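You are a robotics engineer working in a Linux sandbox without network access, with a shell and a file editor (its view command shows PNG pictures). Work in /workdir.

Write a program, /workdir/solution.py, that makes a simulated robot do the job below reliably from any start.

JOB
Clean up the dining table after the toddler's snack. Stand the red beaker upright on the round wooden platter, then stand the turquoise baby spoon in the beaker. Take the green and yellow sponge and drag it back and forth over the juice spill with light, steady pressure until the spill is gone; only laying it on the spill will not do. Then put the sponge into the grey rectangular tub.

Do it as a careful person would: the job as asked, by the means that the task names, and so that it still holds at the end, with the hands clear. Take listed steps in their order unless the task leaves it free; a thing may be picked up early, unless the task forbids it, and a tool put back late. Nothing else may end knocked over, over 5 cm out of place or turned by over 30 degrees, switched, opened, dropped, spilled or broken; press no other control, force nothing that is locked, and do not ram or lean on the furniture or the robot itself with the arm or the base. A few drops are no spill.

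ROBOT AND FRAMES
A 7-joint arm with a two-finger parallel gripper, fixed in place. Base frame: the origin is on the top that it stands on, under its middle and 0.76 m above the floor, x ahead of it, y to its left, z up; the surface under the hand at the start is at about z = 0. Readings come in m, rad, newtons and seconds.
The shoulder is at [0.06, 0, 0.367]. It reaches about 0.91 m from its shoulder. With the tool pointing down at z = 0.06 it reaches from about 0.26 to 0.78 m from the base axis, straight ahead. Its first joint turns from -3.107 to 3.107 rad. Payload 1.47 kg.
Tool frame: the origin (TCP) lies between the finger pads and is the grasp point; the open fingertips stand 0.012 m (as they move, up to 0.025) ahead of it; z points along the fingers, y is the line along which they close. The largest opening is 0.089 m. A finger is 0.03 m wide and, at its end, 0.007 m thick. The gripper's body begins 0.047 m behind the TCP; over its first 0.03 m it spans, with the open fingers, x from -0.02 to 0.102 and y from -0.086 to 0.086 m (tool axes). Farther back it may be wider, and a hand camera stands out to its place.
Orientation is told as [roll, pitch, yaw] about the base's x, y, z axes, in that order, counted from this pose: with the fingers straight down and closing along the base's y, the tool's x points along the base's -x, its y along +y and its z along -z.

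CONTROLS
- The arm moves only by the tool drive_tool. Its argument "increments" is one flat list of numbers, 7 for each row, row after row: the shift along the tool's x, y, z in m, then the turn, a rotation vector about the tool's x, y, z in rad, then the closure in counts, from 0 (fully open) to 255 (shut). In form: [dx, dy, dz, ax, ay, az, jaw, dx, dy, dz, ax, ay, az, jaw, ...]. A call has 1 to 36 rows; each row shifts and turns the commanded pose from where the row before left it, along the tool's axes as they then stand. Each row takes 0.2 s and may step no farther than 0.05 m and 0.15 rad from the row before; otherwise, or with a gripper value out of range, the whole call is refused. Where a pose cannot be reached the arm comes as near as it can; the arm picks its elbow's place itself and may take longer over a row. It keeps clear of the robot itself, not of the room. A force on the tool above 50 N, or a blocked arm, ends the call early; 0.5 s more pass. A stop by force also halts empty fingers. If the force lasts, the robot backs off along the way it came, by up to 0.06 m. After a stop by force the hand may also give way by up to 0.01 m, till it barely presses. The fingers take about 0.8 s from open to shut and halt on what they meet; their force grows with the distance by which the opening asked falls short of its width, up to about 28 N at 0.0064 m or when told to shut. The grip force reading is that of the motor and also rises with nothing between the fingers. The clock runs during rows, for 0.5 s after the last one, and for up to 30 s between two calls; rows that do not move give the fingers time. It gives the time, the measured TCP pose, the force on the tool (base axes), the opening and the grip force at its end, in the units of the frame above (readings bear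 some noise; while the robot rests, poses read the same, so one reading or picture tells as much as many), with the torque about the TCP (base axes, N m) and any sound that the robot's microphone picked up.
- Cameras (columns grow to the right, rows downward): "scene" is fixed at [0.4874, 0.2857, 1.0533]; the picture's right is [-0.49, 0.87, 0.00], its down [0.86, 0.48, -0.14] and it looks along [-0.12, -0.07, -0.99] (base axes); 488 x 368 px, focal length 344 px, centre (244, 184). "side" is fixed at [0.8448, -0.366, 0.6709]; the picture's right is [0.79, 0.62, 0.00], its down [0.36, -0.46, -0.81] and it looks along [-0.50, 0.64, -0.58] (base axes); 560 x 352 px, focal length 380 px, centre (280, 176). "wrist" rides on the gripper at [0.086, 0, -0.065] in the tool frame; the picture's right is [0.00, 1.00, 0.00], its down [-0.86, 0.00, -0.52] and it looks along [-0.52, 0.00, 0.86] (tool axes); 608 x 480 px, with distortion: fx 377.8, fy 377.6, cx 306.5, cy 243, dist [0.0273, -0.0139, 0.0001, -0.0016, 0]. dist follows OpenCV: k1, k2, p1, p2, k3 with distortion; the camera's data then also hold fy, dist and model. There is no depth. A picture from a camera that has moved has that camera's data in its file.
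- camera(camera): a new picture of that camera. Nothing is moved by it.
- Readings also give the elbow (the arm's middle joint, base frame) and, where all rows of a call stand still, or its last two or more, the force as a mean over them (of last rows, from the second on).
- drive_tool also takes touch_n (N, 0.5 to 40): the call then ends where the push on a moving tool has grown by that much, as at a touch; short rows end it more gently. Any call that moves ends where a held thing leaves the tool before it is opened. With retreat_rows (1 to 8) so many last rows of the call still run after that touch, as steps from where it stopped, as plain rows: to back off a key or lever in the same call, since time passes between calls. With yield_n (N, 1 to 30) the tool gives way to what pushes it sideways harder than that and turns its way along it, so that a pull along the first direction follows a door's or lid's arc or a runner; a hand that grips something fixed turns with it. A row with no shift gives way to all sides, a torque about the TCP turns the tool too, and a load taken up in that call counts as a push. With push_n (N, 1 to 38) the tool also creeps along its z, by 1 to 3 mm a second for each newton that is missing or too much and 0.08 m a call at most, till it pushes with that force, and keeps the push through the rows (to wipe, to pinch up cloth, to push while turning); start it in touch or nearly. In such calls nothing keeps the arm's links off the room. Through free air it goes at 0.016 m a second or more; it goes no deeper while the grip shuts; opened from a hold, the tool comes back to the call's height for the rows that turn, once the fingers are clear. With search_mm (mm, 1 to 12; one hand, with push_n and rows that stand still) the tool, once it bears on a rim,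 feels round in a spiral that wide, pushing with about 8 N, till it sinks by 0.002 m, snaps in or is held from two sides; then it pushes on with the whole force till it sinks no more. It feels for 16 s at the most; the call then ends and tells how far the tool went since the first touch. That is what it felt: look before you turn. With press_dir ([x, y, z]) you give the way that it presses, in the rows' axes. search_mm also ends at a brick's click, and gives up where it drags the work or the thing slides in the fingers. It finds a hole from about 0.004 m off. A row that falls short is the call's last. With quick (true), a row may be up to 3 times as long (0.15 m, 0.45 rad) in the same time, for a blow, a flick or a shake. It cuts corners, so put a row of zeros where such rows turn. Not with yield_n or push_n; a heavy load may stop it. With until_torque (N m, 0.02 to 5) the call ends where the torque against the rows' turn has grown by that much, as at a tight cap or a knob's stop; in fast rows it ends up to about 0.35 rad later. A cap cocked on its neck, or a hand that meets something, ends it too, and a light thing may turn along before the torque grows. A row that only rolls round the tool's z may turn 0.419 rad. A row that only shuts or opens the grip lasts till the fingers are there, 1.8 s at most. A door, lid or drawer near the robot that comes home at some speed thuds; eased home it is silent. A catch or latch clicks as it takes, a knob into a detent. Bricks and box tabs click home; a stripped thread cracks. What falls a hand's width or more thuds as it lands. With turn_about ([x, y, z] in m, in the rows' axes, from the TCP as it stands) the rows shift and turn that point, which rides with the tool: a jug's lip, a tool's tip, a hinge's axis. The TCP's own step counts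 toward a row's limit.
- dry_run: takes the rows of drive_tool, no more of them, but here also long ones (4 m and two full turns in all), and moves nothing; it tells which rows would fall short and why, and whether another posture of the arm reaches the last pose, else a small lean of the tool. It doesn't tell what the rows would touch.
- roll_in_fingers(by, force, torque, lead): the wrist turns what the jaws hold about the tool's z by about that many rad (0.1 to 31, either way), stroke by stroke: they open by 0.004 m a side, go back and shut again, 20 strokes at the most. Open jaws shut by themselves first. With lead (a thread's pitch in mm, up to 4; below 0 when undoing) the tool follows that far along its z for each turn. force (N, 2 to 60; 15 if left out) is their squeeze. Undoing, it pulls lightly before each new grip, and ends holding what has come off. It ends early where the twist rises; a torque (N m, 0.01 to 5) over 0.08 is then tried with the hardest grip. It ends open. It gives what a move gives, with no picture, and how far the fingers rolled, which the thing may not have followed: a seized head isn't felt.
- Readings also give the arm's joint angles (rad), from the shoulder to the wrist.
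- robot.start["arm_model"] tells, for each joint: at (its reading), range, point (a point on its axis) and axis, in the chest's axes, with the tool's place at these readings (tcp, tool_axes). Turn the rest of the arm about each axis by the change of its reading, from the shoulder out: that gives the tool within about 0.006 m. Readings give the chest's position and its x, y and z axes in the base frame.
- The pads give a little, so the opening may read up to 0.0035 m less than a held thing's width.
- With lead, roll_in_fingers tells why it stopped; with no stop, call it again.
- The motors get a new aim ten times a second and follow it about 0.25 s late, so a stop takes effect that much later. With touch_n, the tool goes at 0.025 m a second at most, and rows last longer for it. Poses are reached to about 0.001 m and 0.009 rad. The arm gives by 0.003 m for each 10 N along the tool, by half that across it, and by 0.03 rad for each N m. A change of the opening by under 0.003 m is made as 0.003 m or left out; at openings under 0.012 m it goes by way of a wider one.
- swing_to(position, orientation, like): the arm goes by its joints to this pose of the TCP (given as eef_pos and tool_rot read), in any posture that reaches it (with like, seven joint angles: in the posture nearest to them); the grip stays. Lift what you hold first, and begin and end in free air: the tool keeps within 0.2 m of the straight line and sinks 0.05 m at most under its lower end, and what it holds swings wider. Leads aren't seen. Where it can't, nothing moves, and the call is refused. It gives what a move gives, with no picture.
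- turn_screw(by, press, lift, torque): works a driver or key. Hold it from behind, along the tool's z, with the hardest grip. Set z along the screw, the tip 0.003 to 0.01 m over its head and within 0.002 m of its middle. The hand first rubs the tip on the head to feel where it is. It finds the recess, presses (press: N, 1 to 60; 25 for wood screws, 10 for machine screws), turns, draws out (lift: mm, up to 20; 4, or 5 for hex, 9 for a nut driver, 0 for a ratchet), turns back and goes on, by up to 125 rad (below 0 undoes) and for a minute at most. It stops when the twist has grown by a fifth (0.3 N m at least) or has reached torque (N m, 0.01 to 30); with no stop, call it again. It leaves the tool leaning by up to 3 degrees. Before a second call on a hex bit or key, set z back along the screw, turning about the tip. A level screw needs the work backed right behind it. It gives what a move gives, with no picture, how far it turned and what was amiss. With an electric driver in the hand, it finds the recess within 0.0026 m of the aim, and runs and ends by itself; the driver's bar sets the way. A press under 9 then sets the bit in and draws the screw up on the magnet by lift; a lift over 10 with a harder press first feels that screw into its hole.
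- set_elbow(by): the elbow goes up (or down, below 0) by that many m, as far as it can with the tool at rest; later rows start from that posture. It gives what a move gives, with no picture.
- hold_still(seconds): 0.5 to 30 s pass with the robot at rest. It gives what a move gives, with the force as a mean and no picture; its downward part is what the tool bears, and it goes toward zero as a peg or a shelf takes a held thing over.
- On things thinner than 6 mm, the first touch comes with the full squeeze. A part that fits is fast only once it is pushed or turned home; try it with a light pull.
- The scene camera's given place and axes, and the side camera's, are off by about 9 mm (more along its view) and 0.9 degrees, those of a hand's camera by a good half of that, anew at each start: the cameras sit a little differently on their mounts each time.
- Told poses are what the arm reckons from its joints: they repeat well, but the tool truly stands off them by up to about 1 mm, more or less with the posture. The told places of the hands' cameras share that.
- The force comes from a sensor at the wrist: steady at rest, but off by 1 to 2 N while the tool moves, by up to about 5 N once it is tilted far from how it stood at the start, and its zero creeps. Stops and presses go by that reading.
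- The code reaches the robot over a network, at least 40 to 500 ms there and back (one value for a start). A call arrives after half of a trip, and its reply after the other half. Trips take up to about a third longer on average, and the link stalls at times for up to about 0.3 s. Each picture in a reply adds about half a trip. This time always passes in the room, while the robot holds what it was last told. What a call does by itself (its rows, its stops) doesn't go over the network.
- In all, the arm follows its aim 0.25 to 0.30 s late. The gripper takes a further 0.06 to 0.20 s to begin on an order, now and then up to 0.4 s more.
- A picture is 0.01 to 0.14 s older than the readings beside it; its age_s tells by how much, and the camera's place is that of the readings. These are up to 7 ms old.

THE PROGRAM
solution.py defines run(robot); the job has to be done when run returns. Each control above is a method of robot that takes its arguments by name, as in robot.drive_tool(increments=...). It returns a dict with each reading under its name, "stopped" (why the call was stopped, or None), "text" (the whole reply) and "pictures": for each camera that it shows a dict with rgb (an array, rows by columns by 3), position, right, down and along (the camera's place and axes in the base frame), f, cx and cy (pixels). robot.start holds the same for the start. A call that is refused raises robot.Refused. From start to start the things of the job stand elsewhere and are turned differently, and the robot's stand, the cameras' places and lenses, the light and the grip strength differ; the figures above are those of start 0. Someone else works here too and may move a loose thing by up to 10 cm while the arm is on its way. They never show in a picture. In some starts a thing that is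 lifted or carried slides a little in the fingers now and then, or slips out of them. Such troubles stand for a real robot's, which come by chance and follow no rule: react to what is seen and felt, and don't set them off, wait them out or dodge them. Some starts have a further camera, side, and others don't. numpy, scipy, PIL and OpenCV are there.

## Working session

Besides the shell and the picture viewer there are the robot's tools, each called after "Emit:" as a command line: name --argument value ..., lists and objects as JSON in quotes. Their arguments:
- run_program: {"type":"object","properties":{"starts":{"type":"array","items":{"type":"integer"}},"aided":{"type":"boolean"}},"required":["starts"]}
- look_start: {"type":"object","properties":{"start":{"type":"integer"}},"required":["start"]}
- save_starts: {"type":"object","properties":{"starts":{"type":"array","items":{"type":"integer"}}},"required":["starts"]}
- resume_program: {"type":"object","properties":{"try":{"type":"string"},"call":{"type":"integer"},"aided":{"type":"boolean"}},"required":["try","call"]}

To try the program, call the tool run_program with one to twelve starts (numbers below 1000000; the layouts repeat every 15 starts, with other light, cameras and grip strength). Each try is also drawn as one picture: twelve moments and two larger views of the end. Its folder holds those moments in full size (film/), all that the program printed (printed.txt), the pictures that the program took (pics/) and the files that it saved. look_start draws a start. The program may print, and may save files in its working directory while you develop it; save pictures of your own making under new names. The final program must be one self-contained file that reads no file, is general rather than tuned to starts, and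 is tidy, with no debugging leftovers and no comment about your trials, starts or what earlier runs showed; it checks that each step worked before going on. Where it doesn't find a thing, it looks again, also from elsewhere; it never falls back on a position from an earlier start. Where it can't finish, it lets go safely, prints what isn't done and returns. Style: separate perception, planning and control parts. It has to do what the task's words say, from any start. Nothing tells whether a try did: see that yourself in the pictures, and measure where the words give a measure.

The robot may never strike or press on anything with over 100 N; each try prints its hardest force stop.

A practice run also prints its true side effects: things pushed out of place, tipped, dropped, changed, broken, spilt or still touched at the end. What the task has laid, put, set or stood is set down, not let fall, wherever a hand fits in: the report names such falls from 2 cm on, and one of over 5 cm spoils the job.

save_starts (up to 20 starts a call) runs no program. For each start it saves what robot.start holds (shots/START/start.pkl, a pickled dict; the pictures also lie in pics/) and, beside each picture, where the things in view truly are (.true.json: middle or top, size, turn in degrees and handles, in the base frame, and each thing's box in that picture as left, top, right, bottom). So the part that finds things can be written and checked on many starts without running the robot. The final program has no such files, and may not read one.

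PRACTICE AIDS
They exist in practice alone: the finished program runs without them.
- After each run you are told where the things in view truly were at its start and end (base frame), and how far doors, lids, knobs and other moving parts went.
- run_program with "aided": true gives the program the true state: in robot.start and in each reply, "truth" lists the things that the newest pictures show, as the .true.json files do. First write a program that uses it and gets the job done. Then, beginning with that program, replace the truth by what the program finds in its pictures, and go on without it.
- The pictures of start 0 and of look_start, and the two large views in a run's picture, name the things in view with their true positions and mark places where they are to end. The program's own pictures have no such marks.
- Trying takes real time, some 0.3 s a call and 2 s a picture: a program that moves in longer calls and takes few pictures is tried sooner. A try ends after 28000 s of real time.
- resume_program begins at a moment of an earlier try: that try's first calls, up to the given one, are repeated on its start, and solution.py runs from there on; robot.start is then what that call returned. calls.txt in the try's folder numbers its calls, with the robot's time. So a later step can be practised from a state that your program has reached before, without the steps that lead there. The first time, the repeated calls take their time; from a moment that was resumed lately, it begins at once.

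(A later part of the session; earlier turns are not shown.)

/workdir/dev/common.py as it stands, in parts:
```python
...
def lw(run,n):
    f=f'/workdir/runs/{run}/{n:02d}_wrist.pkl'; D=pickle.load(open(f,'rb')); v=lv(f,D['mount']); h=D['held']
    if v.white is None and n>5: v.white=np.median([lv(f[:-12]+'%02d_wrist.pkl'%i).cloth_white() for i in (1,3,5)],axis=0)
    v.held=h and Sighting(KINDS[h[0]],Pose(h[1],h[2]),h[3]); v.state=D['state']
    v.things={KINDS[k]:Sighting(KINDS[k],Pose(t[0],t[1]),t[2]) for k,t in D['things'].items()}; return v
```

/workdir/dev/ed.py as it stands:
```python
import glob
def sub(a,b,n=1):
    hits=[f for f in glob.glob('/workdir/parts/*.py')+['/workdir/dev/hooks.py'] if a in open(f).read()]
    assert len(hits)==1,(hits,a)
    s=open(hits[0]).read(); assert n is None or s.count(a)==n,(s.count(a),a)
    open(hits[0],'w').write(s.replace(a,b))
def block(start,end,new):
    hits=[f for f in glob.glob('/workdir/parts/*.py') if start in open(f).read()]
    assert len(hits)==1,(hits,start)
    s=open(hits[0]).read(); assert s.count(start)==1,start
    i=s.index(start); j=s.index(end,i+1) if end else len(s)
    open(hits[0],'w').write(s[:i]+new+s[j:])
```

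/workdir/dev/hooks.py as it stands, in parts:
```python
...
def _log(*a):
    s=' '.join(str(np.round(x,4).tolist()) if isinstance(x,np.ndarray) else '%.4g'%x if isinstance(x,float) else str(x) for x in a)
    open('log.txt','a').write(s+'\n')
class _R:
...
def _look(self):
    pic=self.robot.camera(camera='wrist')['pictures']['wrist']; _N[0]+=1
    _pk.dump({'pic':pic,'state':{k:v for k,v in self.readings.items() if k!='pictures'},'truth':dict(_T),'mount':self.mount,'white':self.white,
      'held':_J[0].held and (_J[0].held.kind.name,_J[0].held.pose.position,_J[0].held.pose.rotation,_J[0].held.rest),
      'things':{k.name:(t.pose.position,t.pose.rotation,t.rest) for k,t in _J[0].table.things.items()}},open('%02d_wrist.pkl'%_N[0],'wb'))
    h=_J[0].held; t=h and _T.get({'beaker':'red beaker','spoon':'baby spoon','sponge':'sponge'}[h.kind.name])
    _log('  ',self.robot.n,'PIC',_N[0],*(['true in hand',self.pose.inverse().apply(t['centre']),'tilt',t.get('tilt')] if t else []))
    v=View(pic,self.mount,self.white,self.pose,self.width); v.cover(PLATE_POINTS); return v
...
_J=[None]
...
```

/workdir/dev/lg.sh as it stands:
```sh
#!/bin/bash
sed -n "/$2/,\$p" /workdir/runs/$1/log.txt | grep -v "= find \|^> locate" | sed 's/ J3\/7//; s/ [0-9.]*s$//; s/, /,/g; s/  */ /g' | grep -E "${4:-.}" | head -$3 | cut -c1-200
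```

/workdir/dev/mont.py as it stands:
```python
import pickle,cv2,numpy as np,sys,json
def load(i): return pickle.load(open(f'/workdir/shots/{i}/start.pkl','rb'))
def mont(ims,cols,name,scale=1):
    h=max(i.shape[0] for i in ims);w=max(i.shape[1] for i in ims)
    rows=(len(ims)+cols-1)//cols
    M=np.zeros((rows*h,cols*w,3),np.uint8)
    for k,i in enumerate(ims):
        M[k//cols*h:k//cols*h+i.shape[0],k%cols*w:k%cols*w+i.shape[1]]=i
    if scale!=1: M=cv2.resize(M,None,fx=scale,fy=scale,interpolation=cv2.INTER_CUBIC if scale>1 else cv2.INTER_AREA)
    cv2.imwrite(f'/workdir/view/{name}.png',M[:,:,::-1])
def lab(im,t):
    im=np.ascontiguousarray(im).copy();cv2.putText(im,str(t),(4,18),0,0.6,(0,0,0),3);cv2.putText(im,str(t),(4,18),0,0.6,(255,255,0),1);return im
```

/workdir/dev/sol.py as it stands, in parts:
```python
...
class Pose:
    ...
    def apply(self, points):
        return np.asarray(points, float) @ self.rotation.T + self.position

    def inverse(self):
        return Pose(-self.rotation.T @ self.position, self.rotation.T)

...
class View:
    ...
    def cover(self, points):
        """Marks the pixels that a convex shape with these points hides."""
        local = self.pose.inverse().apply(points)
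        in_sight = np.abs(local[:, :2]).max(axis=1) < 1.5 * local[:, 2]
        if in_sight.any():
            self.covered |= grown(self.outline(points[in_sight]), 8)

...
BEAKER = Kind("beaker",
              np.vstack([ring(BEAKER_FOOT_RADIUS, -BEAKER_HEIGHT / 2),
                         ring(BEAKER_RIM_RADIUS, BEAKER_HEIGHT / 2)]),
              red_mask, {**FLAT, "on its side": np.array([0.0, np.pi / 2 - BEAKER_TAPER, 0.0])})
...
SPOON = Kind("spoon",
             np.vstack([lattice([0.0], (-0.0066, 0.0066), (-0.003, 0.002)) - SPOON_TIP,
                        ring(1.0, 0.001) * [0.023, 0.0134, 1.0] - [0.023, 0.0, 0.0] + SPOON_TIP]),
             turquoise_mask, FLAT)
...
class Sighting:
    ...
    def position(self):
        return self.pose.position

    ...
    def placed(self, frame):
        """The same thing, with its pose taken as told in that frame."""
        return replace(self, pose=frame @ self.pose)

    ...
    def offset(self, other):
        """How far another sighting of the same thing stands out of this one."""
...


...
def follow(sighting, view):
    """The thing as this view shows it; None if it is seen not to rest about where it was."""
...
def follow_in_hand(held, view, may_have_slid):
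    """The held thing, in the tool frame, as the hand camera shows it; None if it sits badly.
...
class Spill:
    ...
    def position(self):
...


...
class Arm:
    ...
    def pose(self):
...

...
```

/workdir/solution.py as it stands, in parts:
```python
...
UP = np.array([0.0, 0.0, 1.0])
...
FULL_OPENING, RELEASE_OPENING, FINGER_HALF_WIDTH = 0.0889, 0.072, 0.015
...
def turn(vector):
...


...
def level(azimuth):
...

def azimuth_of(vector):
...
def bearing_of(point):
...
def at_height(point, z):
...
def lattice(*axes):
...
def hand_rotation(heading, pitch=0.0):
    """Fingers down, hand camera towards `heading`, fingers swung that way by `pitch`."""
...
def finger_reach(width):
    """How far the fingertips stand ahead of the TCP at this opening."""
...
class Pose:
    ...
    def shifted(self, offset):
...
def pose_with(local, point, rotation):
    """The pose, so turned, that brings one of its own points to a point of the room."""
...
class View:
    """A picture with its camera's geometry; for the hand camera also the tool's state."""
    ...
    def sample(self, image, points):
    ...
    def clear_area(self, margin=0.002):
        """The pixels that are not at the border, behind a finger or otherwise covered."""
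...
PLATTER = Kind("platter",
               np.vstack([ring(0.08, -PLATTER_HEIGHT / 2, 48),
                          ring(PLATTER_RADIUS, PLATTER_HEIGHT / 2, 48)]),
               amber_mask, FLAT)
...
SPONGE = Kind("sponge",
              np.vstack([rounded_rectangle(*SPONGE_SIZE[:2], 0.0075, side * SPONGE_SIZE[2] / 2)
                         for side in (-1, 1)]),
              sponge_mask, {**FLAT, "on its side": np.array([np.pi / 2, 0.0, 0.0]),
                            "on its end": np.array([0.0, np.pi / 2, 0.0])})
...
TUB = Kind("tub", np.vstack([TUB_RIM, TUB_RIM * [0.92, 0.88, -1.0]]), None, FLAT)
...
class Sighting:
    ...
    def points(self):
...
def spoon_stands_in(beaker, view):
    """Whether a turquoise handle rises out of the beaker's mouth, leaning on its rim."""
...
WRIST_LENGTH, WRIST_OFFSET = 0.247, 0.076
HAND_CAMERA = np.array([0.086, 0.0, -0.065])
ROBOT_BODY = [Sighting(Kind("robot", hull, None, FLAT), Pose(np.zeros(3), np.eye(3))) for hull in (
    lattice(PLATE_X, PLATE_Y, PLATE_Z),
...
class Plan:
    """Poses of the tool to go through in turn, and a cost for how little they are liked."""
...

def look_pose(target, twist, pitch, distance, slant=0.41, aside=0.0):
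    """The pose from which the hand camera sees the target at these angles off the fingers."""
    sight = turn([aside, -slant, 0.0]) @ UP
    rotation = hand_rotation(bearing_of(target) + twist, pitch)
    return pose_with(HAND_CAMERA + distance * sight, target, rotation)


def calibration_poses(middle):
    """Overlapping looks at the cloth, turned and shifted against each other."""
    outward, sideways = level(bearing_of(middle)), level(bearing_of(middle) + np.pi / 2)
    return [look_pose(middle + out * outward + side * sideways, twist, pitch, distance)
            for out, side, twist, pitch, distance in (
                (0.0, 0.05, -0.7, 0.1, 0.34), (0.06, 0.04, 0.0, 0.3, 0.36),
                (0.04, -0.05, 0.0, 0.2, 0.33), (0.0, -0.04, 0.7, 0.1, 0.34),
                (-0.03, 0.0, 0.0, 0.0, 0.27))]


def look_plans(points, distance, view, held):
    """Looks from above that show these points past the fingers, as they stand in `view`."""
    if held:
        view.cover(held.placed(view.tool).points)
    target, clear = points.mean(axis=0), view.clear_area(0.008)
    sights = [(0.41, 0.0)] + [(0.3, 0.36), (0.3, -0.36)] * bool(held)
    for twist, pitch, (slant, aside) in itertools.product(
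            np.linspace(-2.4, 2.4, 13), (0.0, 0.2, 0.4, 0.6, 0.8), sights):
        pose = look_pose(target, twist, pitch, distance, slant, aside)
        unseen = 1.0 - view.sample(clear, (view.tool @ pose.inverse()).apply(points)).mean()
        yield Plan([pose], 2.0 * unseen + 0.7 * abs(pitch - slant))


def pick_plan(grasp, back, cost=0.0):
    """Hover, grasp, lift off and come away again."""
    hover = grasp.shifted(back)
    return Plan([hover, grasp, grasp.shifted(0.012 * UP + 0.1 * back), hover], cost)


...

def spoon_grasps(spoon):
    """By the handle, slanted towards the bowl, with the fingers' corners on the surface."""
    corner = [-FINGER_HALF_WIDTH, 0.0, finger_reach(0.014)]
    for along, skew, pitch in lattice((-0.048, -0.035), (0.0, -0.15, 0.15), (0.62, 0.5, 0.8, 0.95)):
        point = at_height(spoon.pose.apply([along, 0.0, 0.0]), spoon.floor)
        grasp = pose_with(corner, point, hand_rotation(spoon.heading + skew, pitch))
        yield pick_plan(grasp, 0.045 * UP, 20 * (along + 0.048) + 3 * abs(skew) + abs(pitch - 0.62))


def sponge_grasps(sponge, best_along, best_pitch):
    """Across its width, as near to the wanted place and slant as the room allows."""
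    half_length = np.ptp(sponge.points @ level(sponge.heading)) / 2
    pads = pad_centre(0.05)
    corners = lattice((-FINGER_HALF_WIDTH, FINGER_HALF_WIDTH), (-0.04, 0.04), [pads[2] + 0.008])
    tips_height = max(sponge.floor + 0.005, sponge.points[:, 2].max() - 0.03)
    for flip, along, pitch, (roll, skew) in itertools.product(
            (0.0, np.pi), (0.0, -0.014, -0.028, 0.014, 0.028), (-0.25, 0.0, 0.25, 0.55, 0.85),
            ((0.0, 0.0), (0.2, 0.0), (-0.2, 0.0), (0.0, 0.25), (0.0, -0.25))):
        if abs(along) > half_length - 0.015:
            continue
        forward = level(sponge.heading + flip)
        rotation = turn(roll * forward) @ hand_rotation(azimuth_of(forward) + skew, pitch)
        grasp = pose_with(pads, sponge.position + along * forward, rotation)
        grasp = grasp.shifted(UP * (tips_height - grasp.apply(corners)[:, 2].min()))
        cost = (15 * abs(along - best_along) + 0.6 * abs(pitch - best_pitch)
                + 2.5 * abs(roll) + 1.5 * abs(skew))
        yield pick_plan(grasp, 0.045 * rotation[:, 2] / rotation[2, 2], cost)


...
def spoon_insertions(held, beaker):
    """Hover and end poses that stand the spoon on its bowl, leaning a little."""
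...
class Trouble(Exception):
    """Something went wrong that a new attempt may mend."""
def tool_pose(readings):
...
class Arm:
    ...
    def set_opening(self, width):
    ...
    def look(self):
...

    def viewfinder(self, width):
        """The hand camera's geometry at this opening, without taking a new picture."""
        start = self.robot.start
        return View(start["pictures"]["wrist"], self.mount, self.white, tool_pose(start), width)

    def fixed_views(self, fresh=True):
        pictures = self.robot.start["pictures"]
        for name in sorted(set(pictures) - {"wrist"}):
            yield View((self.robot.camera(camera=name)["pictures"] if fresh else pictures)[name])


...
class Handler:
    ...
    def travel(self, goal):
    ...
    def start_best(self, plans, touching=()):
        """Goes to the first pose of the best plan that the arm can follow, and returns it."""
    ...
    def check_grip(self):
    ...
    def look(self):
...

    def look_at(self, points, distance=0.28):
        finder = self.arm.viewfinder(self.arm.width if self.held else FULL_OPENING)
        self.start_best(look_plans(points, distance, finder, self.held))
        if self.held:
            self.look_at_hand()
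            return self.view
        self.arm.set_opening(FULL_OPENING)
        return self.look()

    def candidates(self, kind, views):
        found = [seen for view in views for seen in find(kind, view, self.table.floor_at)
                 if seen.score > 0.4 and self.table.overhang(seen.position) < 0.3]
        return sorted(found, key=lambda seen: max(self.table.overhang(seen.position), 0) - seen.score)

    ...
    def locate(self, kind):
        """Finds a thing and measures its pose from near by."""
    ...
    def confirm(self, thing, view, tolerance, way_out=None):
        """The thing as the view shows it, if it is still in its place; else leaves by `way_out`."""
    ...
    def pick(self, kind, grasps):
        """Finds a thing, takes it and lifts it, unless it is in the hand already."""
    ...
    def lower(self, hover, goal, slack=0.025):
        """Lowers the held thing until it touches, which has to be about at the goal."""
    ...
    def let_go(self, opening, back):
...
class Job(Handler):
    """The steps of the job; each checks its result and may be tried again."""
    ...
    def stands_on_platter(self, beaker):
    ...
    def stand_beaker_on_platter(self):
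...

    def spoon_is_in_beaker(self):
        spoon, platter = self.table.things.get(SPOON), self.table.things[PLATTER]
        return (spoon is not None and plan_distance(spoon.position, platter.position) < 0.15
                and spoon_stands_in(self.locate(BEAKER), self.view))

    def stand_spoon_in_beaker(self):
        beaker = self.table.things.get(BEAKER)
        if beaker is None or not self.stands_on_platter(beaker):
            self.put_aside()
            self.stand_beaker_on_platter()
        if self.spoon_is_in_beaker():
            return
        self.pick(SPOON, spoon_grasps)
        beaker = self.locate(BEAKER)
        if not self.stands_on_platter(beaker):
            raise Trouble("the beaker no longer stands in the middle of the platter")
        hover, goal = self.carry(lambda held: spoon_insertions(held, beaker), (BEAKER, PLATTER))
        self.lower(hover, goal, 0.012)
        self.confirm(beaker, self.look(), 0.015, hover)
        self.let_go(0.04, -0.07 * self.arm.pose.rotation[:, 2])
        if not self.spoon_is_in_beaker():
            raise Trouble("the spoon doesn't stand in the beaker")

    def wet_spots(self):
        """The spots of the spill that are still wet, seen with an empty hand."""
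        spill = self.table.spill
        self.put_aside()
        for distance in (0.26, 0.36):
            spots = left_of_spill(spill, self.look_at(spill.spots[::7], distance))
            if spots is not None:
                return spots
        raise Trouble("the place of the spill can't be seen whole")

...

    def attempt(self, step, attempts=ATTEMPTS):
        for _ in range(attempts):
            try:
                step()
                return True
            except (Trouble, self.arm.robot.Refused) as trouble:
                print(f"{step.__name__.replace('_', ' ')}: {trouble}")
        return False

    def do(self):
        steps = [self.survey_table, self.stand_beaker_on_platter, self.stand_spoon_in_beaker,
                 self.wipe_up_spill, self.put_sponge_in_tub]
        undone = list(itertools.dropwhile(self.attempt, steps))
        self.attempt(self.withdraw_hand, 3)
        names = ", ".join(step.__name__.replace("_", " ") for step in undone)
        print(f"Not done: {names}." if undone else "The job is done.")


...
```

View /workdir/view/a.png

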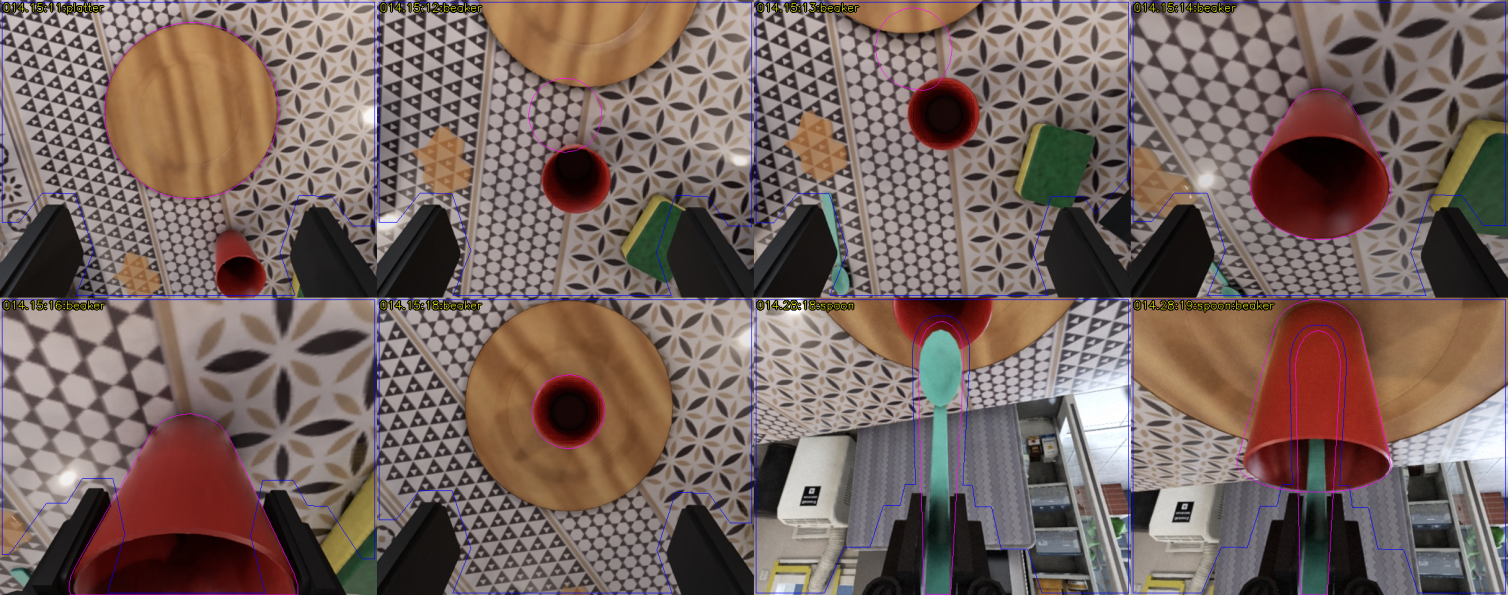

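```bash
cd /workdir; cat > /tmp/t5.py <<'E'
import sys; sys.path.insert(0,'dev')
from common import *
np.set_printoptions(precision=0)
def pitch(h): 
    a=h.pose.rotation[:,0]; a=a*np.sign(a[0]); return np.degrees(np.arctan2(a[2],a[0]))
for r in sorted(glob.glob('runs/014_*')):
    r=r.split('/')[-1]; o=[]; first={}
    for n in range(6,42):
        try: v=lw(r,n)
        except: break
        if not v.held: first={}; continue
        if v.held.kind is BEAKER: continue
        h0=first.setdefault('h',v.held)
        s=follow_in_hand(h0,v,True)
        t=v.tool.inverse().apply(v.T['baby spoon' if h0.kind is SPOON else 'sponge']['centre'])
        e='None' if s is None else '%s p%.0f'%(1000*(s.position-t)[::2],pitch(s)-pitch(h0))
        if h0.kind is SPOON and v.tool.rotation[2,2]>-0.85 and v.tool.position[2]>0.2:
            v.cover(v.held.placed(v.tool).points); b=v.things[BEAKER]; f=follow(b,v); e+=' B'+('None' if f is None else '%.0f'%(1000*b.offset(f)))
        o.append(f'{h0.kind.name[:4]}{n} {e}')
    print(r[9:],' | '.join(o).replace('.','').replace('[ ','[').replace('  ',' '))
E
python /tmp/t5.py
```

```text
15 spoo23 [5 -4] p5 | spoo24 [4 0] p4 B0 | spoo25 [-31 10] p44 | spon33 [ 1 -15] p-4 | spon34 [ 2 -18] p-2 | spon41 [-1 -1] p2
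16 spoo17 [1 -2] p2 | spoo18 [1 0] p0 B0 | spoo19 None | spon27 [0 2] p-0 | spon28 [-1 3] p-1 | spon35 [1 1] p2 | spon36 [3 -2] p2
18 spoo17 [8 -4] p8 | spoo18 [2 -2] p3 B0 | spoo19 [-29 11] p44 | spon27 [-1 2] p-0 | spon28 [-2 1] p-0 | spon35 [-1 -1] p3 | spon36 [-0 -1] p2
19 spoo21 [2 -2] p2 | spoo22 [2 -2] p1 B1 | spoo23 None | spon31 [-2 4] p0 | spon32 [-0 -0] p0 | spon39 [-0 -1] p2 | spon40 [0 -1] p2
21 spoo17 [3 1] p3 | spoo18 [1 1] p0 B1 | spoo19 None | spon27 [0 -2] p10 | spon28 [-1 2] p8 | spon29 [-0 -0] p12 | spon36 [0 -1] p3 | spon37 [0 -1] p2
22 spoo17 [ 2 -10] p0 | spoo18 [2 1] p1 B0 | spoo19 None | spon27 [-1 3] p1 | spon28 [-1 3] p1 | spon35 [-0 -1] p2 | spon36 [1 -2] p2
23 spoo17 [11 3] p12 | spoo18 [13 3] p14 B0 | spoo19 None | spon28 [-2 6] p-1 | spon29 [-2 6] p-1 | spon36 [1 -2] p3 | spon37 [1 -2] p3
24 spoo17 [2 -2] p2 | spoo18 [3 1] p2 B2 | spoo19 None | spon27 [-1 3] p-0 | spon28 [-2 4] p-2 | spon35 [1 -3] p1 | spon36 [0 -1] p2
26 spoo17 [3 -1] p2 | spoo18 [3 0] p1 B2 | spoo19 None | spon27 [-1 6] p9 | spon28 [-2 6] p10 | spon29 [-1 6] p12
27 spoo17 [3 -5] p3 | spoo18 [2 1] p0 B0 | spoo19 [-34 11] p47 | spon27 [1 -2] p10 | spon28 [1 -3] p10 | spon29 [1 2] p7
28 spoo17 [4 2] p5 | spoo18 [3 9] p5 B1 | spoo19 None | spon27 [-1 3] p-1 | spon28 [-1 3] p-1 | spon35 [0 0] p4 | spon36 [1 -1] p2
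29 spoo17 [11 0] p12 | spoo18 [13 -1] p14 B0 | spoo19 None | spon27 [-2 3] p-1 | spon28 [-2 4] p-1 | spon35 [-0 -1] p2 | spon36 [1 -1] p3
```

```bash
cd /workdir/dev && cat > /tmp/e3.py <<'E'
import sys; sys.path.insert(0,'/workdir/dev')
from ed import *
block('''def look_pose(target''','''def calibration_poses''','''def look_pose(target, twist, pitch, distance):
    """The pose from which the hand camera sees the target clear of the fingers."""
    sight = turn([0.0, -SIGHT_SLANT, 0.0]) @ UP
    rotation = hand_rotation(bearing_of(target) + twist, pitch)
    return pose_with(HAND_CAMERA + distance * sight, target, rotation)


''')
sub('''HAND_CAMERA = np.array([0.086, 0.0, -0.065])
''','''HAND_CAMERA, SIGHT_SLANT = np.array([0.086, 0.0, -0.065]), 0.41
''')
block('''def look_plans(''','''def pick_plan''','''def look_plans(points, distance, view):
    """Looks from about straight above that show these points, with the camera of `view`."""
    clear = view.clear_area(0.008)
    for twist, pitch in lattice(np.linspace(-2.4, 2.4, 13), (0.0, 0.2, 0.4, 0.6, 0.8)):
        pose = look_pose(points.mean(axis=0), twist, pitch, distance)
        unseen = 1.0 - view.sample(clear, (view.tool @ pose.inverse()).apply(points)).mean()
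        yield Plan([pose], 2.0 * unseen + 0.7 * abs(pitch - SIGHT_SLANT))


''')
block('''    def viewfinder(self''','''    def fixed_views''','''    def viewfinder(self):
        """The hand camera's geometry with open fingers, without taking a new picture."""
        start = self.robot.start
        return View(start["pictures"]["wrist"], self.mount, None, tool_pose(start), FULL_OPENING)

''')
block('''    def look_at(self, points''','''    def candidates''','''    def look_at(self, points, distance=0.28):
        self.start_best(look_plans(points, distance, self.arm.viewfinder()))
        self.arm.set_opening(FULL_OPENING)
        return self.look()

''')
block('''def spoon_grasps(spoon):''','''def sponge_grasps''','''def spoon_grasps(spoon):
    """By the handle, slanted towards the bowl; where there is no room, anyhow from above."""
    corner = [-FINGER_HALF_WIDTH, 0.0, finger_reach(0.014)]
    slanted = lattice((-0.048, -0.035), (0.0, -0.15, 0.15), (0.62, 0.5, 0.8, 0.95))
    steep = lattice((-0.06, -0.03, 0.0, 0.02), (0.0, np.pi), (0.0, 0.3))
    for along, skew, pitch in np.vstack([slanted, steep]) if spoon.floor < 0.002 else steep:
        point = at_height(spoon.pose.apply([along, 0.0, 0.0]), spoon.floor)
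        grasp = pose_with(corner, point, hand_rotation(spoon.heading + skew, pitch))
        if pitch > 0.4:
            cost = 20 * (along + 0.048) + 3 * abs(skew) + abs(pitch - 0.62)
        else:
            cost = 1.5 + 10 * abs(along) + pitch
        yield pick_plan(grasp, 0.045 * UP, cost)


def points_ahead(spoon):
    """Whether the held spoon lies far enough along the fingers to be stood up."""
    return spoon.pose.rotation[2, 0] > 0.4


''')
block('''    def spoon_is_in_beaker(self):''','''    def wet_spots''','''    def stand_spoon_in_beaker(self):
        if not self.stands_on_platter(self.locate(BEAKER)):
            self.stand_beaker_on_platter()
        beaker = self.table.things[BEAKER]
        if spoon_stands_in(beaker, self.view):
            return
        self.pick(SPOON, spoon_grasps)
        if not points_ahead(self.held):
            raise Trouble("the spoon has to be taken anew where there is more room")
        hover, goal = self.carry(lambda held: spoon_insertions(held, beaker), (BEAKER, PLATTER))
        self.confirm(beaker, self.view, 0.012)
        self.lower(hover, goal, 0.015)
        self.confirm(beaker, self.look(), 0.015, hover)
        self.let_go(0.04, -0.07 * self.arm.pose.rotation[:, 2])
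        beaker = self.locate(BEAKER)
        if not (self.stands_on_platter(beaker) and spoon_stands_in(beaker, self.view)):
            raise Trouble("the spoon doesn't stand in the beaker")

''')
sub('''self.wipe_up_spill, self.put_sponge_in_tub]''','''self.wipe_up_spill, self.put_sponge_in_tub, self.check_beaker_and_spoon]''')
sub('''    def attempt(self, step''','''    def check_beaker_and_spoon(self):
        self.stand_spoon_in_beaker()

    def attempt(self, step''')
E
python /tmp/e3.py; cd /workdir; python - <<'E'
import pickle
keys={}
for i in (30,31,32,33,34,35,36,37,38,39,17,20):
    S=pickle.load(open(f'shots/{i}/start.pkl','rb')); keys[round(S['pictures']['scene']['position'][0],4)]=i
open('dev/faults.py','w').write('''

# ---- dev fault injection ----
_KEYS=%r
'''%keys+'''
def _dump(job,spot,tilt,heading,height=0.04):
    """carry the held thing to spot, tilt it, open the fingers"""
    h=job.held; rot=hand_rotation(bearing_of(spot)+heading,tilt)
    pose=pose_with(h.position,at_height(spot,0),rot); pose=pose.shifted(UP*(height-h.placed(pose).floor))
    _log('FAULT',h.kind.name,spot,tilt)
    job.travel(pose); job.arm.set_opening(FULL_OPENING); job.check_grip()
def run(robot):
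    job=_J[0]=Job(_R(robot)); n=_KEYS[round(robot.start['pictures']['scene']['position'][0],4)]
    th=job.table.things
    P=lambda k:th[k].position
    def toward(k,d,side=0):
        a=azimuth_of(job.table.middle-P(k)); return P(k)+d*level(a)+side*level(a+np.pi/2)
    kind,spot,tilt,heading,height=_SC[n]
    carry=Job.carry; armed=[True]
    def faulty(self,plans,touching=()):
        if armed[0] and self.held.kind is kind:
            armed[0]=False; _dump(self,toward(*spot),tilt,heading,height)
        return carry(self,plans,touching)
    Job.carry=faulty
    steps={BEAKER:[job.stand_beaker_on_platter],SPOON:[job.stand_beaker_on_platter,job.stand_spoon_in_beaker],SPONGE:[job.put_sponge_in_tub]}[kind]
    try: print([job.attempt(s,5) for s in [job.survey_table,*steps,job.go_to_middle]])
    except Exception: _log(_tb.format_exc()); raise
''')
open('dev/sc.py','w').write('''
_SC={30:(BEAKER,(PLATTER,0.24),0.9,1.5,0.04),31:(BEAKER,(PLATTER,0.24),0.9,-1.5,0.04),32:(BEAKER,(PLATTER,0.26),-0.8,0.0,0.04),
 33:(BEAKER,(PLATTER,0.135),0.0,0.5,0.045),34:(BEAKER,(PLATTER,0.11),0.0,0.5,0.045),35:(BEAKER,(PLATTER,0.0),0.9,1.5,0.045),
 36:(SPOON,(PLATTER,0.07),-0.3,1.5,0.1),37:(SPOON,(PLATTER,0.12),0.0,-1.0,0.08),38:(SPOON,(PLATTER,0.045),-0.5,0.5,0.11),39:(SPOON,(PLATTER,0.17),0.2,0.0,0.06),
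 17:(SPONGE,(TUB,0.085),0.0,1.5,0.115),20:(SPONGE,(TUB,0.14),-0.5,0.0,0.03)}
''')
E
cat > mk.sh <<'E'
#!/bin/bash
# mk.sh [final|faults]
cd /workdir; cat parts/*.py > solution.py; [ "$1" = final ] || cat dev/hooks.py >> solution.py; [ "$1" = faults ] && cat dev/faults.py dev/sc.py >> solution.py; python -B -c "import solution"
E
./mk.sh faults
```

```text
(no output)
```

Emit:
run_program --starts '[30,31,32,33,34,35,36,37,38,39,17,20]' --aided true

```text
start 30: the program ran to its end; ended at 112 s after 62 calls; force stops 0; side effects: none; picture: runs/015_start30/film.png
truly, at the start (base frame, m): red beaker middle [0.235, 0.365, 0.043], turned 134.0 degrees; wooden platter middle [0.51, 0.075, 0.01], turned 134.0 degrees; baby spoon middle [0.35, 0.461, 0.003], turned 134.0 degrees; sponge middle [0.192, 0.194, 0.016]; sink caddy middle [0.535, 0.513, 0.045], turned 134.0 degrees
truly, at the end (base frame, m): red beaker middle [0.509, 0.074, 0.048], turned -92.0 degrees; wooden platter middle [0.51, 0.075, 0.01], turned 134.0 degrees; baby spoon middle [0.35, 0.461, 0.003], turned 134.0 degrees; sponge middle [0.192, 0.194, 0.016]; sink caddy middle [0.535, 0.513, 0.045], turned 134.0 degrees
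stand beaker on platter: the beaker slipped out of the fingers
[True, True, True]

start 31: the program ran to its end; ended at 102 s after 62 calls; force stops 0; side effects: none; picture: runs/015_start31/film.png
truly, at the start (base frame, m): red beaker middle [0.133, 0.361, 0.043], turned 137.0 degrees; wooden platter middle [0.427, 0.09, 0.01], turned 137.0 degrees; baby spoon middle [0.242, 0.465, 0.003], turned 137.0 degrees; sponge middle [0.233, 0.198, 0.016]; sink caddy middle [0.424, 0.529, 0.045], turned 137.0 degrees; wire fruit stand middle [0.717, 0.455, 0.216], turned -171.0 degrees; bunch of bananas middle [0.735, 0.492, 0.24], turned 134.0 degrees
truly, at the end (base frame, m): red beaker middle [0.426, 0.09, 0.048], turned 53.0 degrees; wooden platter middle [0.427, 0.09, 0.01], turned 137.0 degrees; baby spoon middle [0.242, 0.465, 0.003], turned 137.0 degrees; sponge middle [0.233, 0.198, 0.016]; sink caddy middle [0.424, 0.529, 0.045], turned 137.0 degrees; bunch of bananas middle [0.735, 0.492, 0.24], turned 134.0 degrees; wire fruit stand middle [0.717, 0.455, 0.216], turned -171.0 degrees
stand beaker on platter: the beaker slipped out of the fingers
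[True, True, True]

start 32: the program ran to its end; ended at 123 s after 81 calls; force stops 0; side effects: beaker red n1 tipped; beaker red n1 was dropped, not set down; red beaker was let fall 5 cm into its place; picture: runs/015_start32/film.png
truly, at the start (base frame, m): red beaker middle [0.467, 0.394, 0.043], turned 86.0 degrees; wooden platter middle [0.439, -0.005, 0.01], turned 86.0 degrees; baby spoon middle [0.616, 0.374, 0.003], turned 86.0 degrees; sponge middle [0.263, 0.278, 0.016]; sink caddy middle [0.779, 0.273, 0.045], turned 86.0 degrees
truly, at the end (base frame, m): red beaker middle [0.344, 0.22, 0.03], turned 129.0 degrees; wooden platter middle [0.439, -0.005, 0.01], turned 86.0 degrees; baby spoon middle [0.616, 0.374, 0.003], turned 86.0 degrees; sponge middle [0.263, 0.278, 0.016]; sink caddy middle [0.779, 0.273, 0.045], turned 86.0 degrees
stand beaker on platter: the beaker slipped out of the fingers
stand beaker on platter: there is no clear way for the hand
stand beaker on platter: there is no clear way for the hand
stand beaker on platter: there is no clear way for the hand
stand beaker on platter: there is no clear way for the hand
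[True, False, True]

start 33: the program ran to its end; ended at 105 s after 63 calls; force stops 0; side effects: none; picture: runs/015_start33/film.png
truly, at the start (base frame, m): red beaker middle [0.473, -0.316, 0.043], turned 7.0 degrees; wooden platter middle [0.076, -0.365, 0.01], turned 7.0 degrees; baby spoon middle [0.481, -0.466, 0.003], turned 7.0 degrees; sponge middle [0.344, -0.084, 0.016]; sink caddy middle [0.412, -0.646, 0.045], turned 7.0 degrees
truly, at the end (base frame, m): red beaker middle [0.075, -0.362, 0.048], turned -148.0 degrees; wooden platter middle [0.076, -0.365, 0.01], turned 7.0 degrees; baby spoon middle [0.481, -0.466, 0.003], turned 7.0 degrees; sponge middle [0.344, -0.084, 0.016]; sink caddy middle [0.412, -0.646, 0.045], turned 7.0 degrees
stand beaker on platter: the beaker slipped out of the fingers
[True, True, True]

start 34: the program ran to its end; ended at 106 s after 61 calls; force stops 0; side effects: none; picture: runs/015_start34/film.png
truly, at the start (base frame, m): red beaker middle [0.589, -0.042, 0.043], turned 49.0 degrees; wooden platter middle [0.327, -0.344, 0.01], turned 49.0 degrees; baby spoon middle [0.696, -0.148, 0.003], turned 49.0 degrees; sponge middle [0.357, 0.047, 0.016]; sink caddy middle [0.765, -0.327, 0.045], turned 49.0 degrees
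truly, at the end (base frame, m): red beaker middle [0.326, -0.339, 0.048], turned 118.0 degrees; wooden platter middle [0.327, -0.344, 0.01], turned 49.0 degrees; baby spoon middle [0.696, -0.148, 0.003], turned 49.0 degrees; sponge middle [0.357, 0.047, 0.016]; sink caddy middle [0.765, -0.327, 0.045], turned 49.0 degrees
stand beaker on platter: the beaker slipped out of the fingers
[True, True, True]

start 35: the program ran to its end; ended at 87 s after 61 calls; force stops 0; side effects: none; picture: runs/015_start35/film.png
truly, at the start (base frame, m): red beaker middle [0.165, 0.402, 0.043], turned 138.0 degrees; wooden platter middle [0.464, 0.137, 0.01], turned 138.0 degrees; baby spoon middle [0.272, 0.508, 0.003], turned 138.0 degrees; sponge middle [0.201, 0.169, 0.016]; sink caddy middle [0.452, 0.575, 0.045], turned 138.0 degrees
truly, at the end (base frame, m): red beaker middle [0.465, 0.137, 0.048], turned -119.0 degrees; wooden platter middle [0.464, 0.137, 0.01], turned 138.0 degrees; baby spoon middle [0.272, 0.508, 0.003], turned 138.0 degrees; sponge middle [0.201, 0.169, 0.016]; sink caddy middle [0.452, 0.575, 0.045], turned 138.0 degrees
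stand beaker on platter: the beaker slipped out of the fingers
[True, True, True]

start 36: the program ran to its end; ended at 205 s after 124 calls; force stops 0; side effects: none; picture: runs/015_start36/film.png
truly, at the start (base frame, m): red beaker middle [0.354, 0.011, 0.043], turned 90.0 degrees; wooden platter middle [0.353, -0.389, 0.01], turned 90.0 degrees; baby spoon middle [0.504, 0.001, 0.003], turned 90.0 degrees; sponge middle [0.158, -0.136, 0.016]; sink caddy middle [0.673, -0.089, 0.045], turned 90.0 degrees; striped baby top middle [0.536, 0.41, 0.191], its own corners [[0.654, 0.456, 0.028], [0.42, 0.461, 0.041], [0.509, 0.383, 0.225], [0.52, 0.374, 0.23]], 40% lying open
truly, at the end (base frame, m): red beaker middle [0.353, -0.389, 0.048], turned 36.0 degrees; wooden platter middle [0.353, -0.388, 0.01], turned 90.0 degrees; baby spoon middle [0.338, -0.396, 0.073], turned 28.0 degrees; sponge middle [0.158, -0.136, 0.016]; sink caddy middle [0.673, -0.089, 0.045], turned 90.0 degrees; bunch of bananas middle [0.856, -0.344, 0.24], turned 86.0 degrees
stand spoon in beaker: the spoon slipped out of the fingers
stand spoon in beaker: the spoon has to be taken anew where there is more room
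[True, True, True, True]

start 37: the program ran to its end; ended at 312 s after 199 calls; force stops 0; side effects: none; picture: runs/015_start37/film.png
truly, at the start (base frame, m): red beaker middle [0.468, -0.386, 0.043], turned 6.0 degrees; wooden platter middle [0.07, -0.426, 0.01], turned 6.0 degrees; baby spoon middle [0.474, -0.536, 0.003], turned 6.0 degrees; sponge middle [0.3, -0.143, 0.016]; sink caddy middle [0.401, -0.715, 0.045], turned 6.0 degrees
truly, at the end (base frame, m): red beaker middle [0.069, -0.428, 0.048], turned 147.0 degrees; wooden platter middle [0.07, -0.426, 0.01], turned 6.0 degrees; baby spoon middle [0.355, -0.352, 0.003], turned 75.0 degrees; sponge middle [0.3, -0.143, 0.016]; sink caddy middle [0.401, -0.715, 0.045], turned 6.0 degrees
stand beaker on platter: the beaker is not where it was
stand spoon in beaker: the spoon slipped out of the fingers
stand spoon in beaker: the spoon slipped out of the fingers
stand spoon in beaker: the spoon doesn't stand in the beaker
stand spoon in beaker: the spoon has to be taken anew where there is more room
stand spoon in beaker: the spoon slipped out of the fingers
[True, True, False, True]

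start 38: the program ran to its end; ended at 203 s after 120 calls; force stops 0; side effects: none; picture: runs/015_start38/film.png
truly, at the start (base frame, m): red beaker middle [0.342, 0.464, 0.043], turned 92.0 degrees; wooden platter middle [0.355, 0.064, 0.01], turned 92.0 degrees; baby spoon middle [0.492, 0.459, 0.003], turned 92.0 degrees; sponge middle [0.148, 0.403, 0.016]; sink caddy middle [0.665, 0.374, 0.045], turned 92.0 degrees
truly, at the end (base frame, m): red beaker middle [0.354, 0.063, 0.048], turned 44.0 degrees; wooden platter middle [0.355, 0.064, 0.01], turned 92.0 degrees; baby spoon middle [0.363, 0.05, 0.073], turned 123.0 degrees; sponge middle [0.148, 0.403, 0.016]; sink caddy middle [0.665, 0.374, 0.045], turned 92.0 degrees
stand spoon in beaker: the spoon slipped out of the fingers
stand spoon in beaker: the spoon has to be taken anew where there is more room
stand spoon in beaker: the spoon slipped out of the fingers
[True, True, True, True]

start 39: the program ran to its end; ended at 176 s after 116 calls; force stops 0; side effects: none; picture: runs/015_start39/film.png
truly, at the start (base frame, m): red beaker middle [0.402, 0.115, 0.043], turned 92.0 degrees; wooden platter middle [0.418, -0.285, 0.01], turned 92.0 degrees; baby spoon middle [0.552, 0.111, 0.003], turned 92.0 degrees; sponge middle [0.22, -0.059, 0.016]; sink caddy middle [0.726, 0.028, 0.045], turned 92.0 degrees
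truly, at the end (base frame, m): red beaker middle [0.411, -0.283, 0.048], turned 30.0 degrees; wooden platter middle [0.418, -0.285, 0.01], turned 92.0 degrees; baby spoon middle [0.399, -0.293, 0.073], turned 45.0 degrees; sponge middle [0.22, -0.059, 0.016]; sink caddy middle [0.726, 0.028, 0.045], turned 92.0 degrees
stand spoon in beaker: the spoon slipped out of the fingers
stand spoon in beaker: the spoon has to be taken anew where there is more room
[True, True, True, True]

start 17: the program ran to its end; ended at 285 s after 263 calls; force stops 0; side effects: none; picture: runs/015_start17/film.png
truly, at the start (base frame, m): red beaker middle [0.467, 0.394, 0.043], turned 86.0 degrees; wooden platter middle [0.439, -0.005, 0.01], turned 86.0 degrees; baby spoon middle [0.616, 0.374, 0.003], turned 86.0 degrees; sponge middle [0.263, 0.278, 0.016]; sink caddy middle [0.779, 0.273, 0.045], turned 86.0 degrees
truly, at the end (base frame, m): red beaker middle [0.467, 0.394, 0.043], turned 86.0 degrees; wooden platter middle [0.439, -0.005, 0.01], turned 86.0 degrees; baby spoon middle [0.616, 0.374, 0.003], turned 86.0 degrees; sponge middle [0.582, 0.255, 0.033]; sink caddy middle [0.779, 0.273, 0.045], turned 86.0 degrees
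put sponge in tub: the sponge slipped out of the fingers
solution.py:1593: UserWarning: Gimbal lock detected. Setting third angle to zero since it is not possible to uniquely determine all angles.
  if not enter or r is not None: _log(' =',name,_d(r),'%.1fs'%(_tm.process_time()-t))
put sponge in tub: the sponge is nowhere to be seen
put sponge in tub: the sponge is nowhere to be seen
put sponge in tub: the sponge is nowhere to be seen
put sponge in tub: the sponge is nowhere to be seen
[True, False, True]

start 20: the program ran to its end; ended at 230 s after 256 calls; force stops 0; side effects: none; picture: runs/015_start20/film.png
truly, at the start (base frame, m): red beaker middle [0.165, 0.402, 0.043], turned 138.0 degrees; wooden platter middle [0.464, 0.137, 0.01], turned 138.0 degrees; baby spoon middle [0.272, 0.508, 0.003], turned 138.0 degrees; sponge middle [0.201, 0.169, 0.016]; sink caddy middle [0.452, 0.575, 0.045], turned 138.0 degrees; bunch of bananas middle [0.763, 0.544, 0.24], turned 135.0 degrees; wire fruit stand middle [0.746, 0.508, 0.216], turned -170.0 degrees; used kitchen roll middle [0.777, 0.573, 0.249], turned -26.0 degrees
truly, at the end (base frame, m): red beaker middle [0.165, 0.402, 0.043], turned 138.0 degrees; wooden platter middle [0.464, 0.137, 0.01], turned 138.0 degrees; baby spoon middle [0.272, 0.508, 0.003], turned 138.0 degrees; sponge middle [0.41, 0.44, 0.048]; sink caddy middle [0.452, 0.575, 0.045], turned 138.0 degrees
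put sponge in tub: the sponge slipped out of the fingers
solution.py:1593: UserWarning: Gimbal lock detected. Setting third angle to zero since it is not possible to uniquely determine all angles.
  if not enter or r is not None: _log(' =',name,_d(r),'%.1fs'%(_tm.process_time()-t))
put sponge in tub: the sponge is nowhere to be seen
put sponge in tub: the sponge is nowhere to be seen
put sponge in tub: the sponge is nowhere to be seen
put sponge in tub: the sponge is nowhere to be seen
[True, False, True]
```

```bash
cd /workdir; f(){ sed 's/ J3\/7//; s/ [0-9.]*s$//; s/, /,/g; s/  */ /g' | cut -c1-200; }; grep -A24 -m1 "slipped" runs/015_start32/log.txt | f | grep -v drive; echo; for s in 17 20; do grep -A22 -m1 "slipped" runs/015_start$s/log.txt | f | grep  "PIC\|find"; done; echo; sed -n '/FAULT/,$p' runs/015_start37/log.txt | f | grep -E "PIC|^!|locate <sp|TOUCH|left|squared|in_hand|follow <b|stands" | head -70
```

```text
! stand_beaker_on_platter the beaker slipped out of the fingers
> stand_beaker_on_platter
> locate platter
 = start_best <plan c0.03 [0.404,0.031,0.297] tw-0.90 lean[-0.31,-0.25]>
 37 PIC 11
 = find ['<platter flat [0.4382,-0.0052,0.01] rv[0,0,20] s0.98>']
 = locate <platter flat [0.4382,-0.0052,0.01] rv[0,0,20] s0.98>
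> pick beaker
> locate beaker
 = start_best <plan c0.01 [0.378,0.265,0.229] tw-0.89 lean[-0.31,-0.25]>
 40 PIC 12
 = find ['<beaker on its side [0.3443,0.2189,0.0305] rv[0,85,-154] s0.93>']
 = start_best <plan c0.07 [0.338,0.168,0.217] tw0.91 lean[0.32,-0.24]>
 43 PIC 13
 = find ['<beaker on its side [0.3437,0.2194,0.0305] rv[0,85,-152] s0.95>']
 = locate <beaker on its side [0.3437,0.2194,0.0305] rv[0,85,-152] s0.95>
> go_to_middle
 45 swing 0 t 70.7 [0.4328,0.15,0.3007] F [0.0,0.1,0.4] w 0.0887 0 -0.0 -0.0 1.0 0.0 
> go_to_middle
 47 swing 0 t 72.7 [0.4321,0.1493,0.2997] F [0.0,0.1,0.3] w 0.0887 0.2 -0.0 -0.0 1.0 0.0 

 37 PIC 11
 = find ['<tub flat [0.7784,0.271,0.045] rv[0,0,86] s1.00>']
 40 PIC 12
 = find ['<sponge on its side [0.5765,0.2562,0.0323] rv[90,0,24] s0.50>']
 43 PIC 13
 = find ['<sponge on its side [0.5819,0.2534,0.0323] rv[90,0,23] s0.73>']
 = find ['<sponge on its end [0.5928,0.2817,0.0472] rv[-112,90,0] s0.65>','<sponge on its end [0.9525,-0.1241,0.0472] rv[137,90,0] s0.39>']
 = find ['<sponge on its side [0.5912,0.2565,0.0323] rv[90,0,24] s0.64>']
 37 PIC 11
 = find ['<tub flat [0.4525,0.5748,0.045] rv[0,0,138] s1.00>']
 40 PIC 12
 = find ['<sponge on its end [0.4118,0.4406,0.0472] rv[120,90,0] s0.72>']
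 43 PIC 13
 = find ['<sponge on its end [0.4118,0.4405,0.0472] rv[120,90,0] s0.72>']
 = find ['<sponge on its end [0.4045,0.4518,0.0472] rv[116,90,0] s0.57>']
 = find ['<sponge on its end [0.4163,0.4364,0.0472] rv[124,90,0] s0.89>']

! stand_spoon_in_beaker the spoon slipped out of the fingers
 97 PIC 27
 = spoon_stands_in False
 100 PIC 28
 103 PIC 29
 = locate <spoon flat [0.1786,-0.3123,0.003] rv[0,0,-163] s0.94>
 107 PIC 30
 109 PIC 31
 110 drive 11 touch_n=2.0 t 165 [0.2252,-0.2981,0.0288] F [0.0,-1.1,-0.5] w 0.0336 0.1 0.6 -1.2 1.0 3.0 stopped in row 7: TOUCH
 = squared_up <spoon flat [0.0264,0.0,0.0507] rv[180,-35,0] s0.82>
 113 PIC 32
 = follow_in_hand <spoon flat [0.0264,0.0,0.0507] rv[180,-35,0] s0.87>
 117 PIC 33 true in hand [0.0255,-0.0002,0.0373] tilt 65
 = follow_in_hand <spoon flat [0.0244,-0.0,0.0469] rv[180,-36,0] s0.87>
 = follow <beaker flat [0.0772,-0.4281,0.0485] rv[0,0,135] s0.98>
 118 drive 19 touch_n=3.0 t 180.7 [0.0753,-0.4248,0.1569] F [-1.3,-0.9,-0.7] w 0.012 26.7 0.8 -0.6 1.6 0.1 stopped in row 19: TOUCH
 119 drive 17 touch_n=2.0 t 183.9 [0.0744,-0.4243,0.1357] F [-1.5,-1.2,0.3] w 0.012 26.1 0.8 -0.7 1.6 0.1 stopped in row 13: TOUCH
 120 PIC 34 true in hand [0.0288,-0.0001,0.0229] tilt 45
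 = follow <beaker flat [0.0762,-0.4275,0.0485] rv[0,0,133] s0.64>
 126 PIC 35
! stand_spoon_in_beaker the spoon doesn't stand in the beaker
 129 PIC 36
 132 PIC 37
 135 PIC 38
 140 PIC 39
 = follow <beaker on its side [0.0738,-0.4336,0.0365] rv[0,85,-61] s0.95>
 142 PIC 40
 = follow <beaker on its side [0.0761,-0.4344,0.0365] rv[0,85,-59] s0.97>
 = squared_up <beaker on its side [0.0113,0.0,0.0197] rv[-180,-37,-180] s0.97>
 144 PIC 41
 = follow_in_hand <beaker on its side [0.0113,0.0,0.0197] rv[-180,-37,-180] s0.91>
 149 PIC 42 true in hand [0.0125,0.0022,0.0225] tilt 4
 = follow_in_hand <beaker on its side [0.0113,0.0,0.0197] rv[-180,-37,-180] s0.94>
 151 drive 25 touch_n=2.0 t 234.6 [0.0732,-0.4269,0.0745] F [-1.3,-1.0,-0.2] w 0.0664 24.8 0.1 -0.5 1.2 -0.3 stopped in row 13: TOUCH
 156 PIC 43
 = spoon_stands_in False
 159 PIC 44
 162 PIC 45
 = locate <spoon flat [0.1759,-0.5547,0.003] rv[0,0,-105] s0.97>
 166 PIC 46
 168 PIC 47
 169 drive 11 touch_n=2.0 t 256.5 [0.1732,-0.5687,0.0245] F [0.2,-0.1,0.2] w 0.0344 0.1 -0.3 0.4 0.6 0.2 stopped in row 7: TOUCH
 = squared_up <spoon flat [-0.0162,0.0,0.0219] rv[180,0,0] s0.95>
 172 PIC 48
 = follow_in_hand <spoon flat [-0.0162,0.0,0.0219] rv[180,0,0] s0.95>
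! stand_spoon_in_beaker the spoon has to be taken anew where there is more room
 177 drive 35 touch_n=2.0 t 275.1 [0.3614,-0.3331,0.0251] F [0.3,-0.5,0.1] w 0.0092 26.8 0.2 -0.4 0.3 -1.8 stopped in row 21: TOUCH
 182 PIC 49
 = spoon_stands_in False
 185 PIC 50
 = locate <spoon flat [0.3577,-0.346,0.003] rv[0,0,75] s0.94>
 189 PIC 51
 191 PIC 52
 192 drive 10 touch_n=2.0 t 299.3 [0.3449,-0.3937,0.0287] F [-0.4,-0.4,0.6] w 0.034 0.5 0.2 0.3 1.1 -2.6 stopped in row 6: TOUCH
 = squared_up <spoon flat [0.0256,0.0,0.0502] rv[180,-35,0] s0.94>
 195 PIC 53
 = follow_in_hand <spoon flat [0.0256,0.0,0.0502] rv[180,-35,0] s0.95>
 196 drive 5 t 303.4 [0.3444,-0.3944,0.0738] F [0.0,0.1,-0.3] w 0 20.4 0.2 0.3 1.2 -2.6 stopped in row 5: the held thing left the tool
! pick the spoon slipped out of the fingers
! stand_spoon_in_beaker the spoon slipped out of the fingers
```

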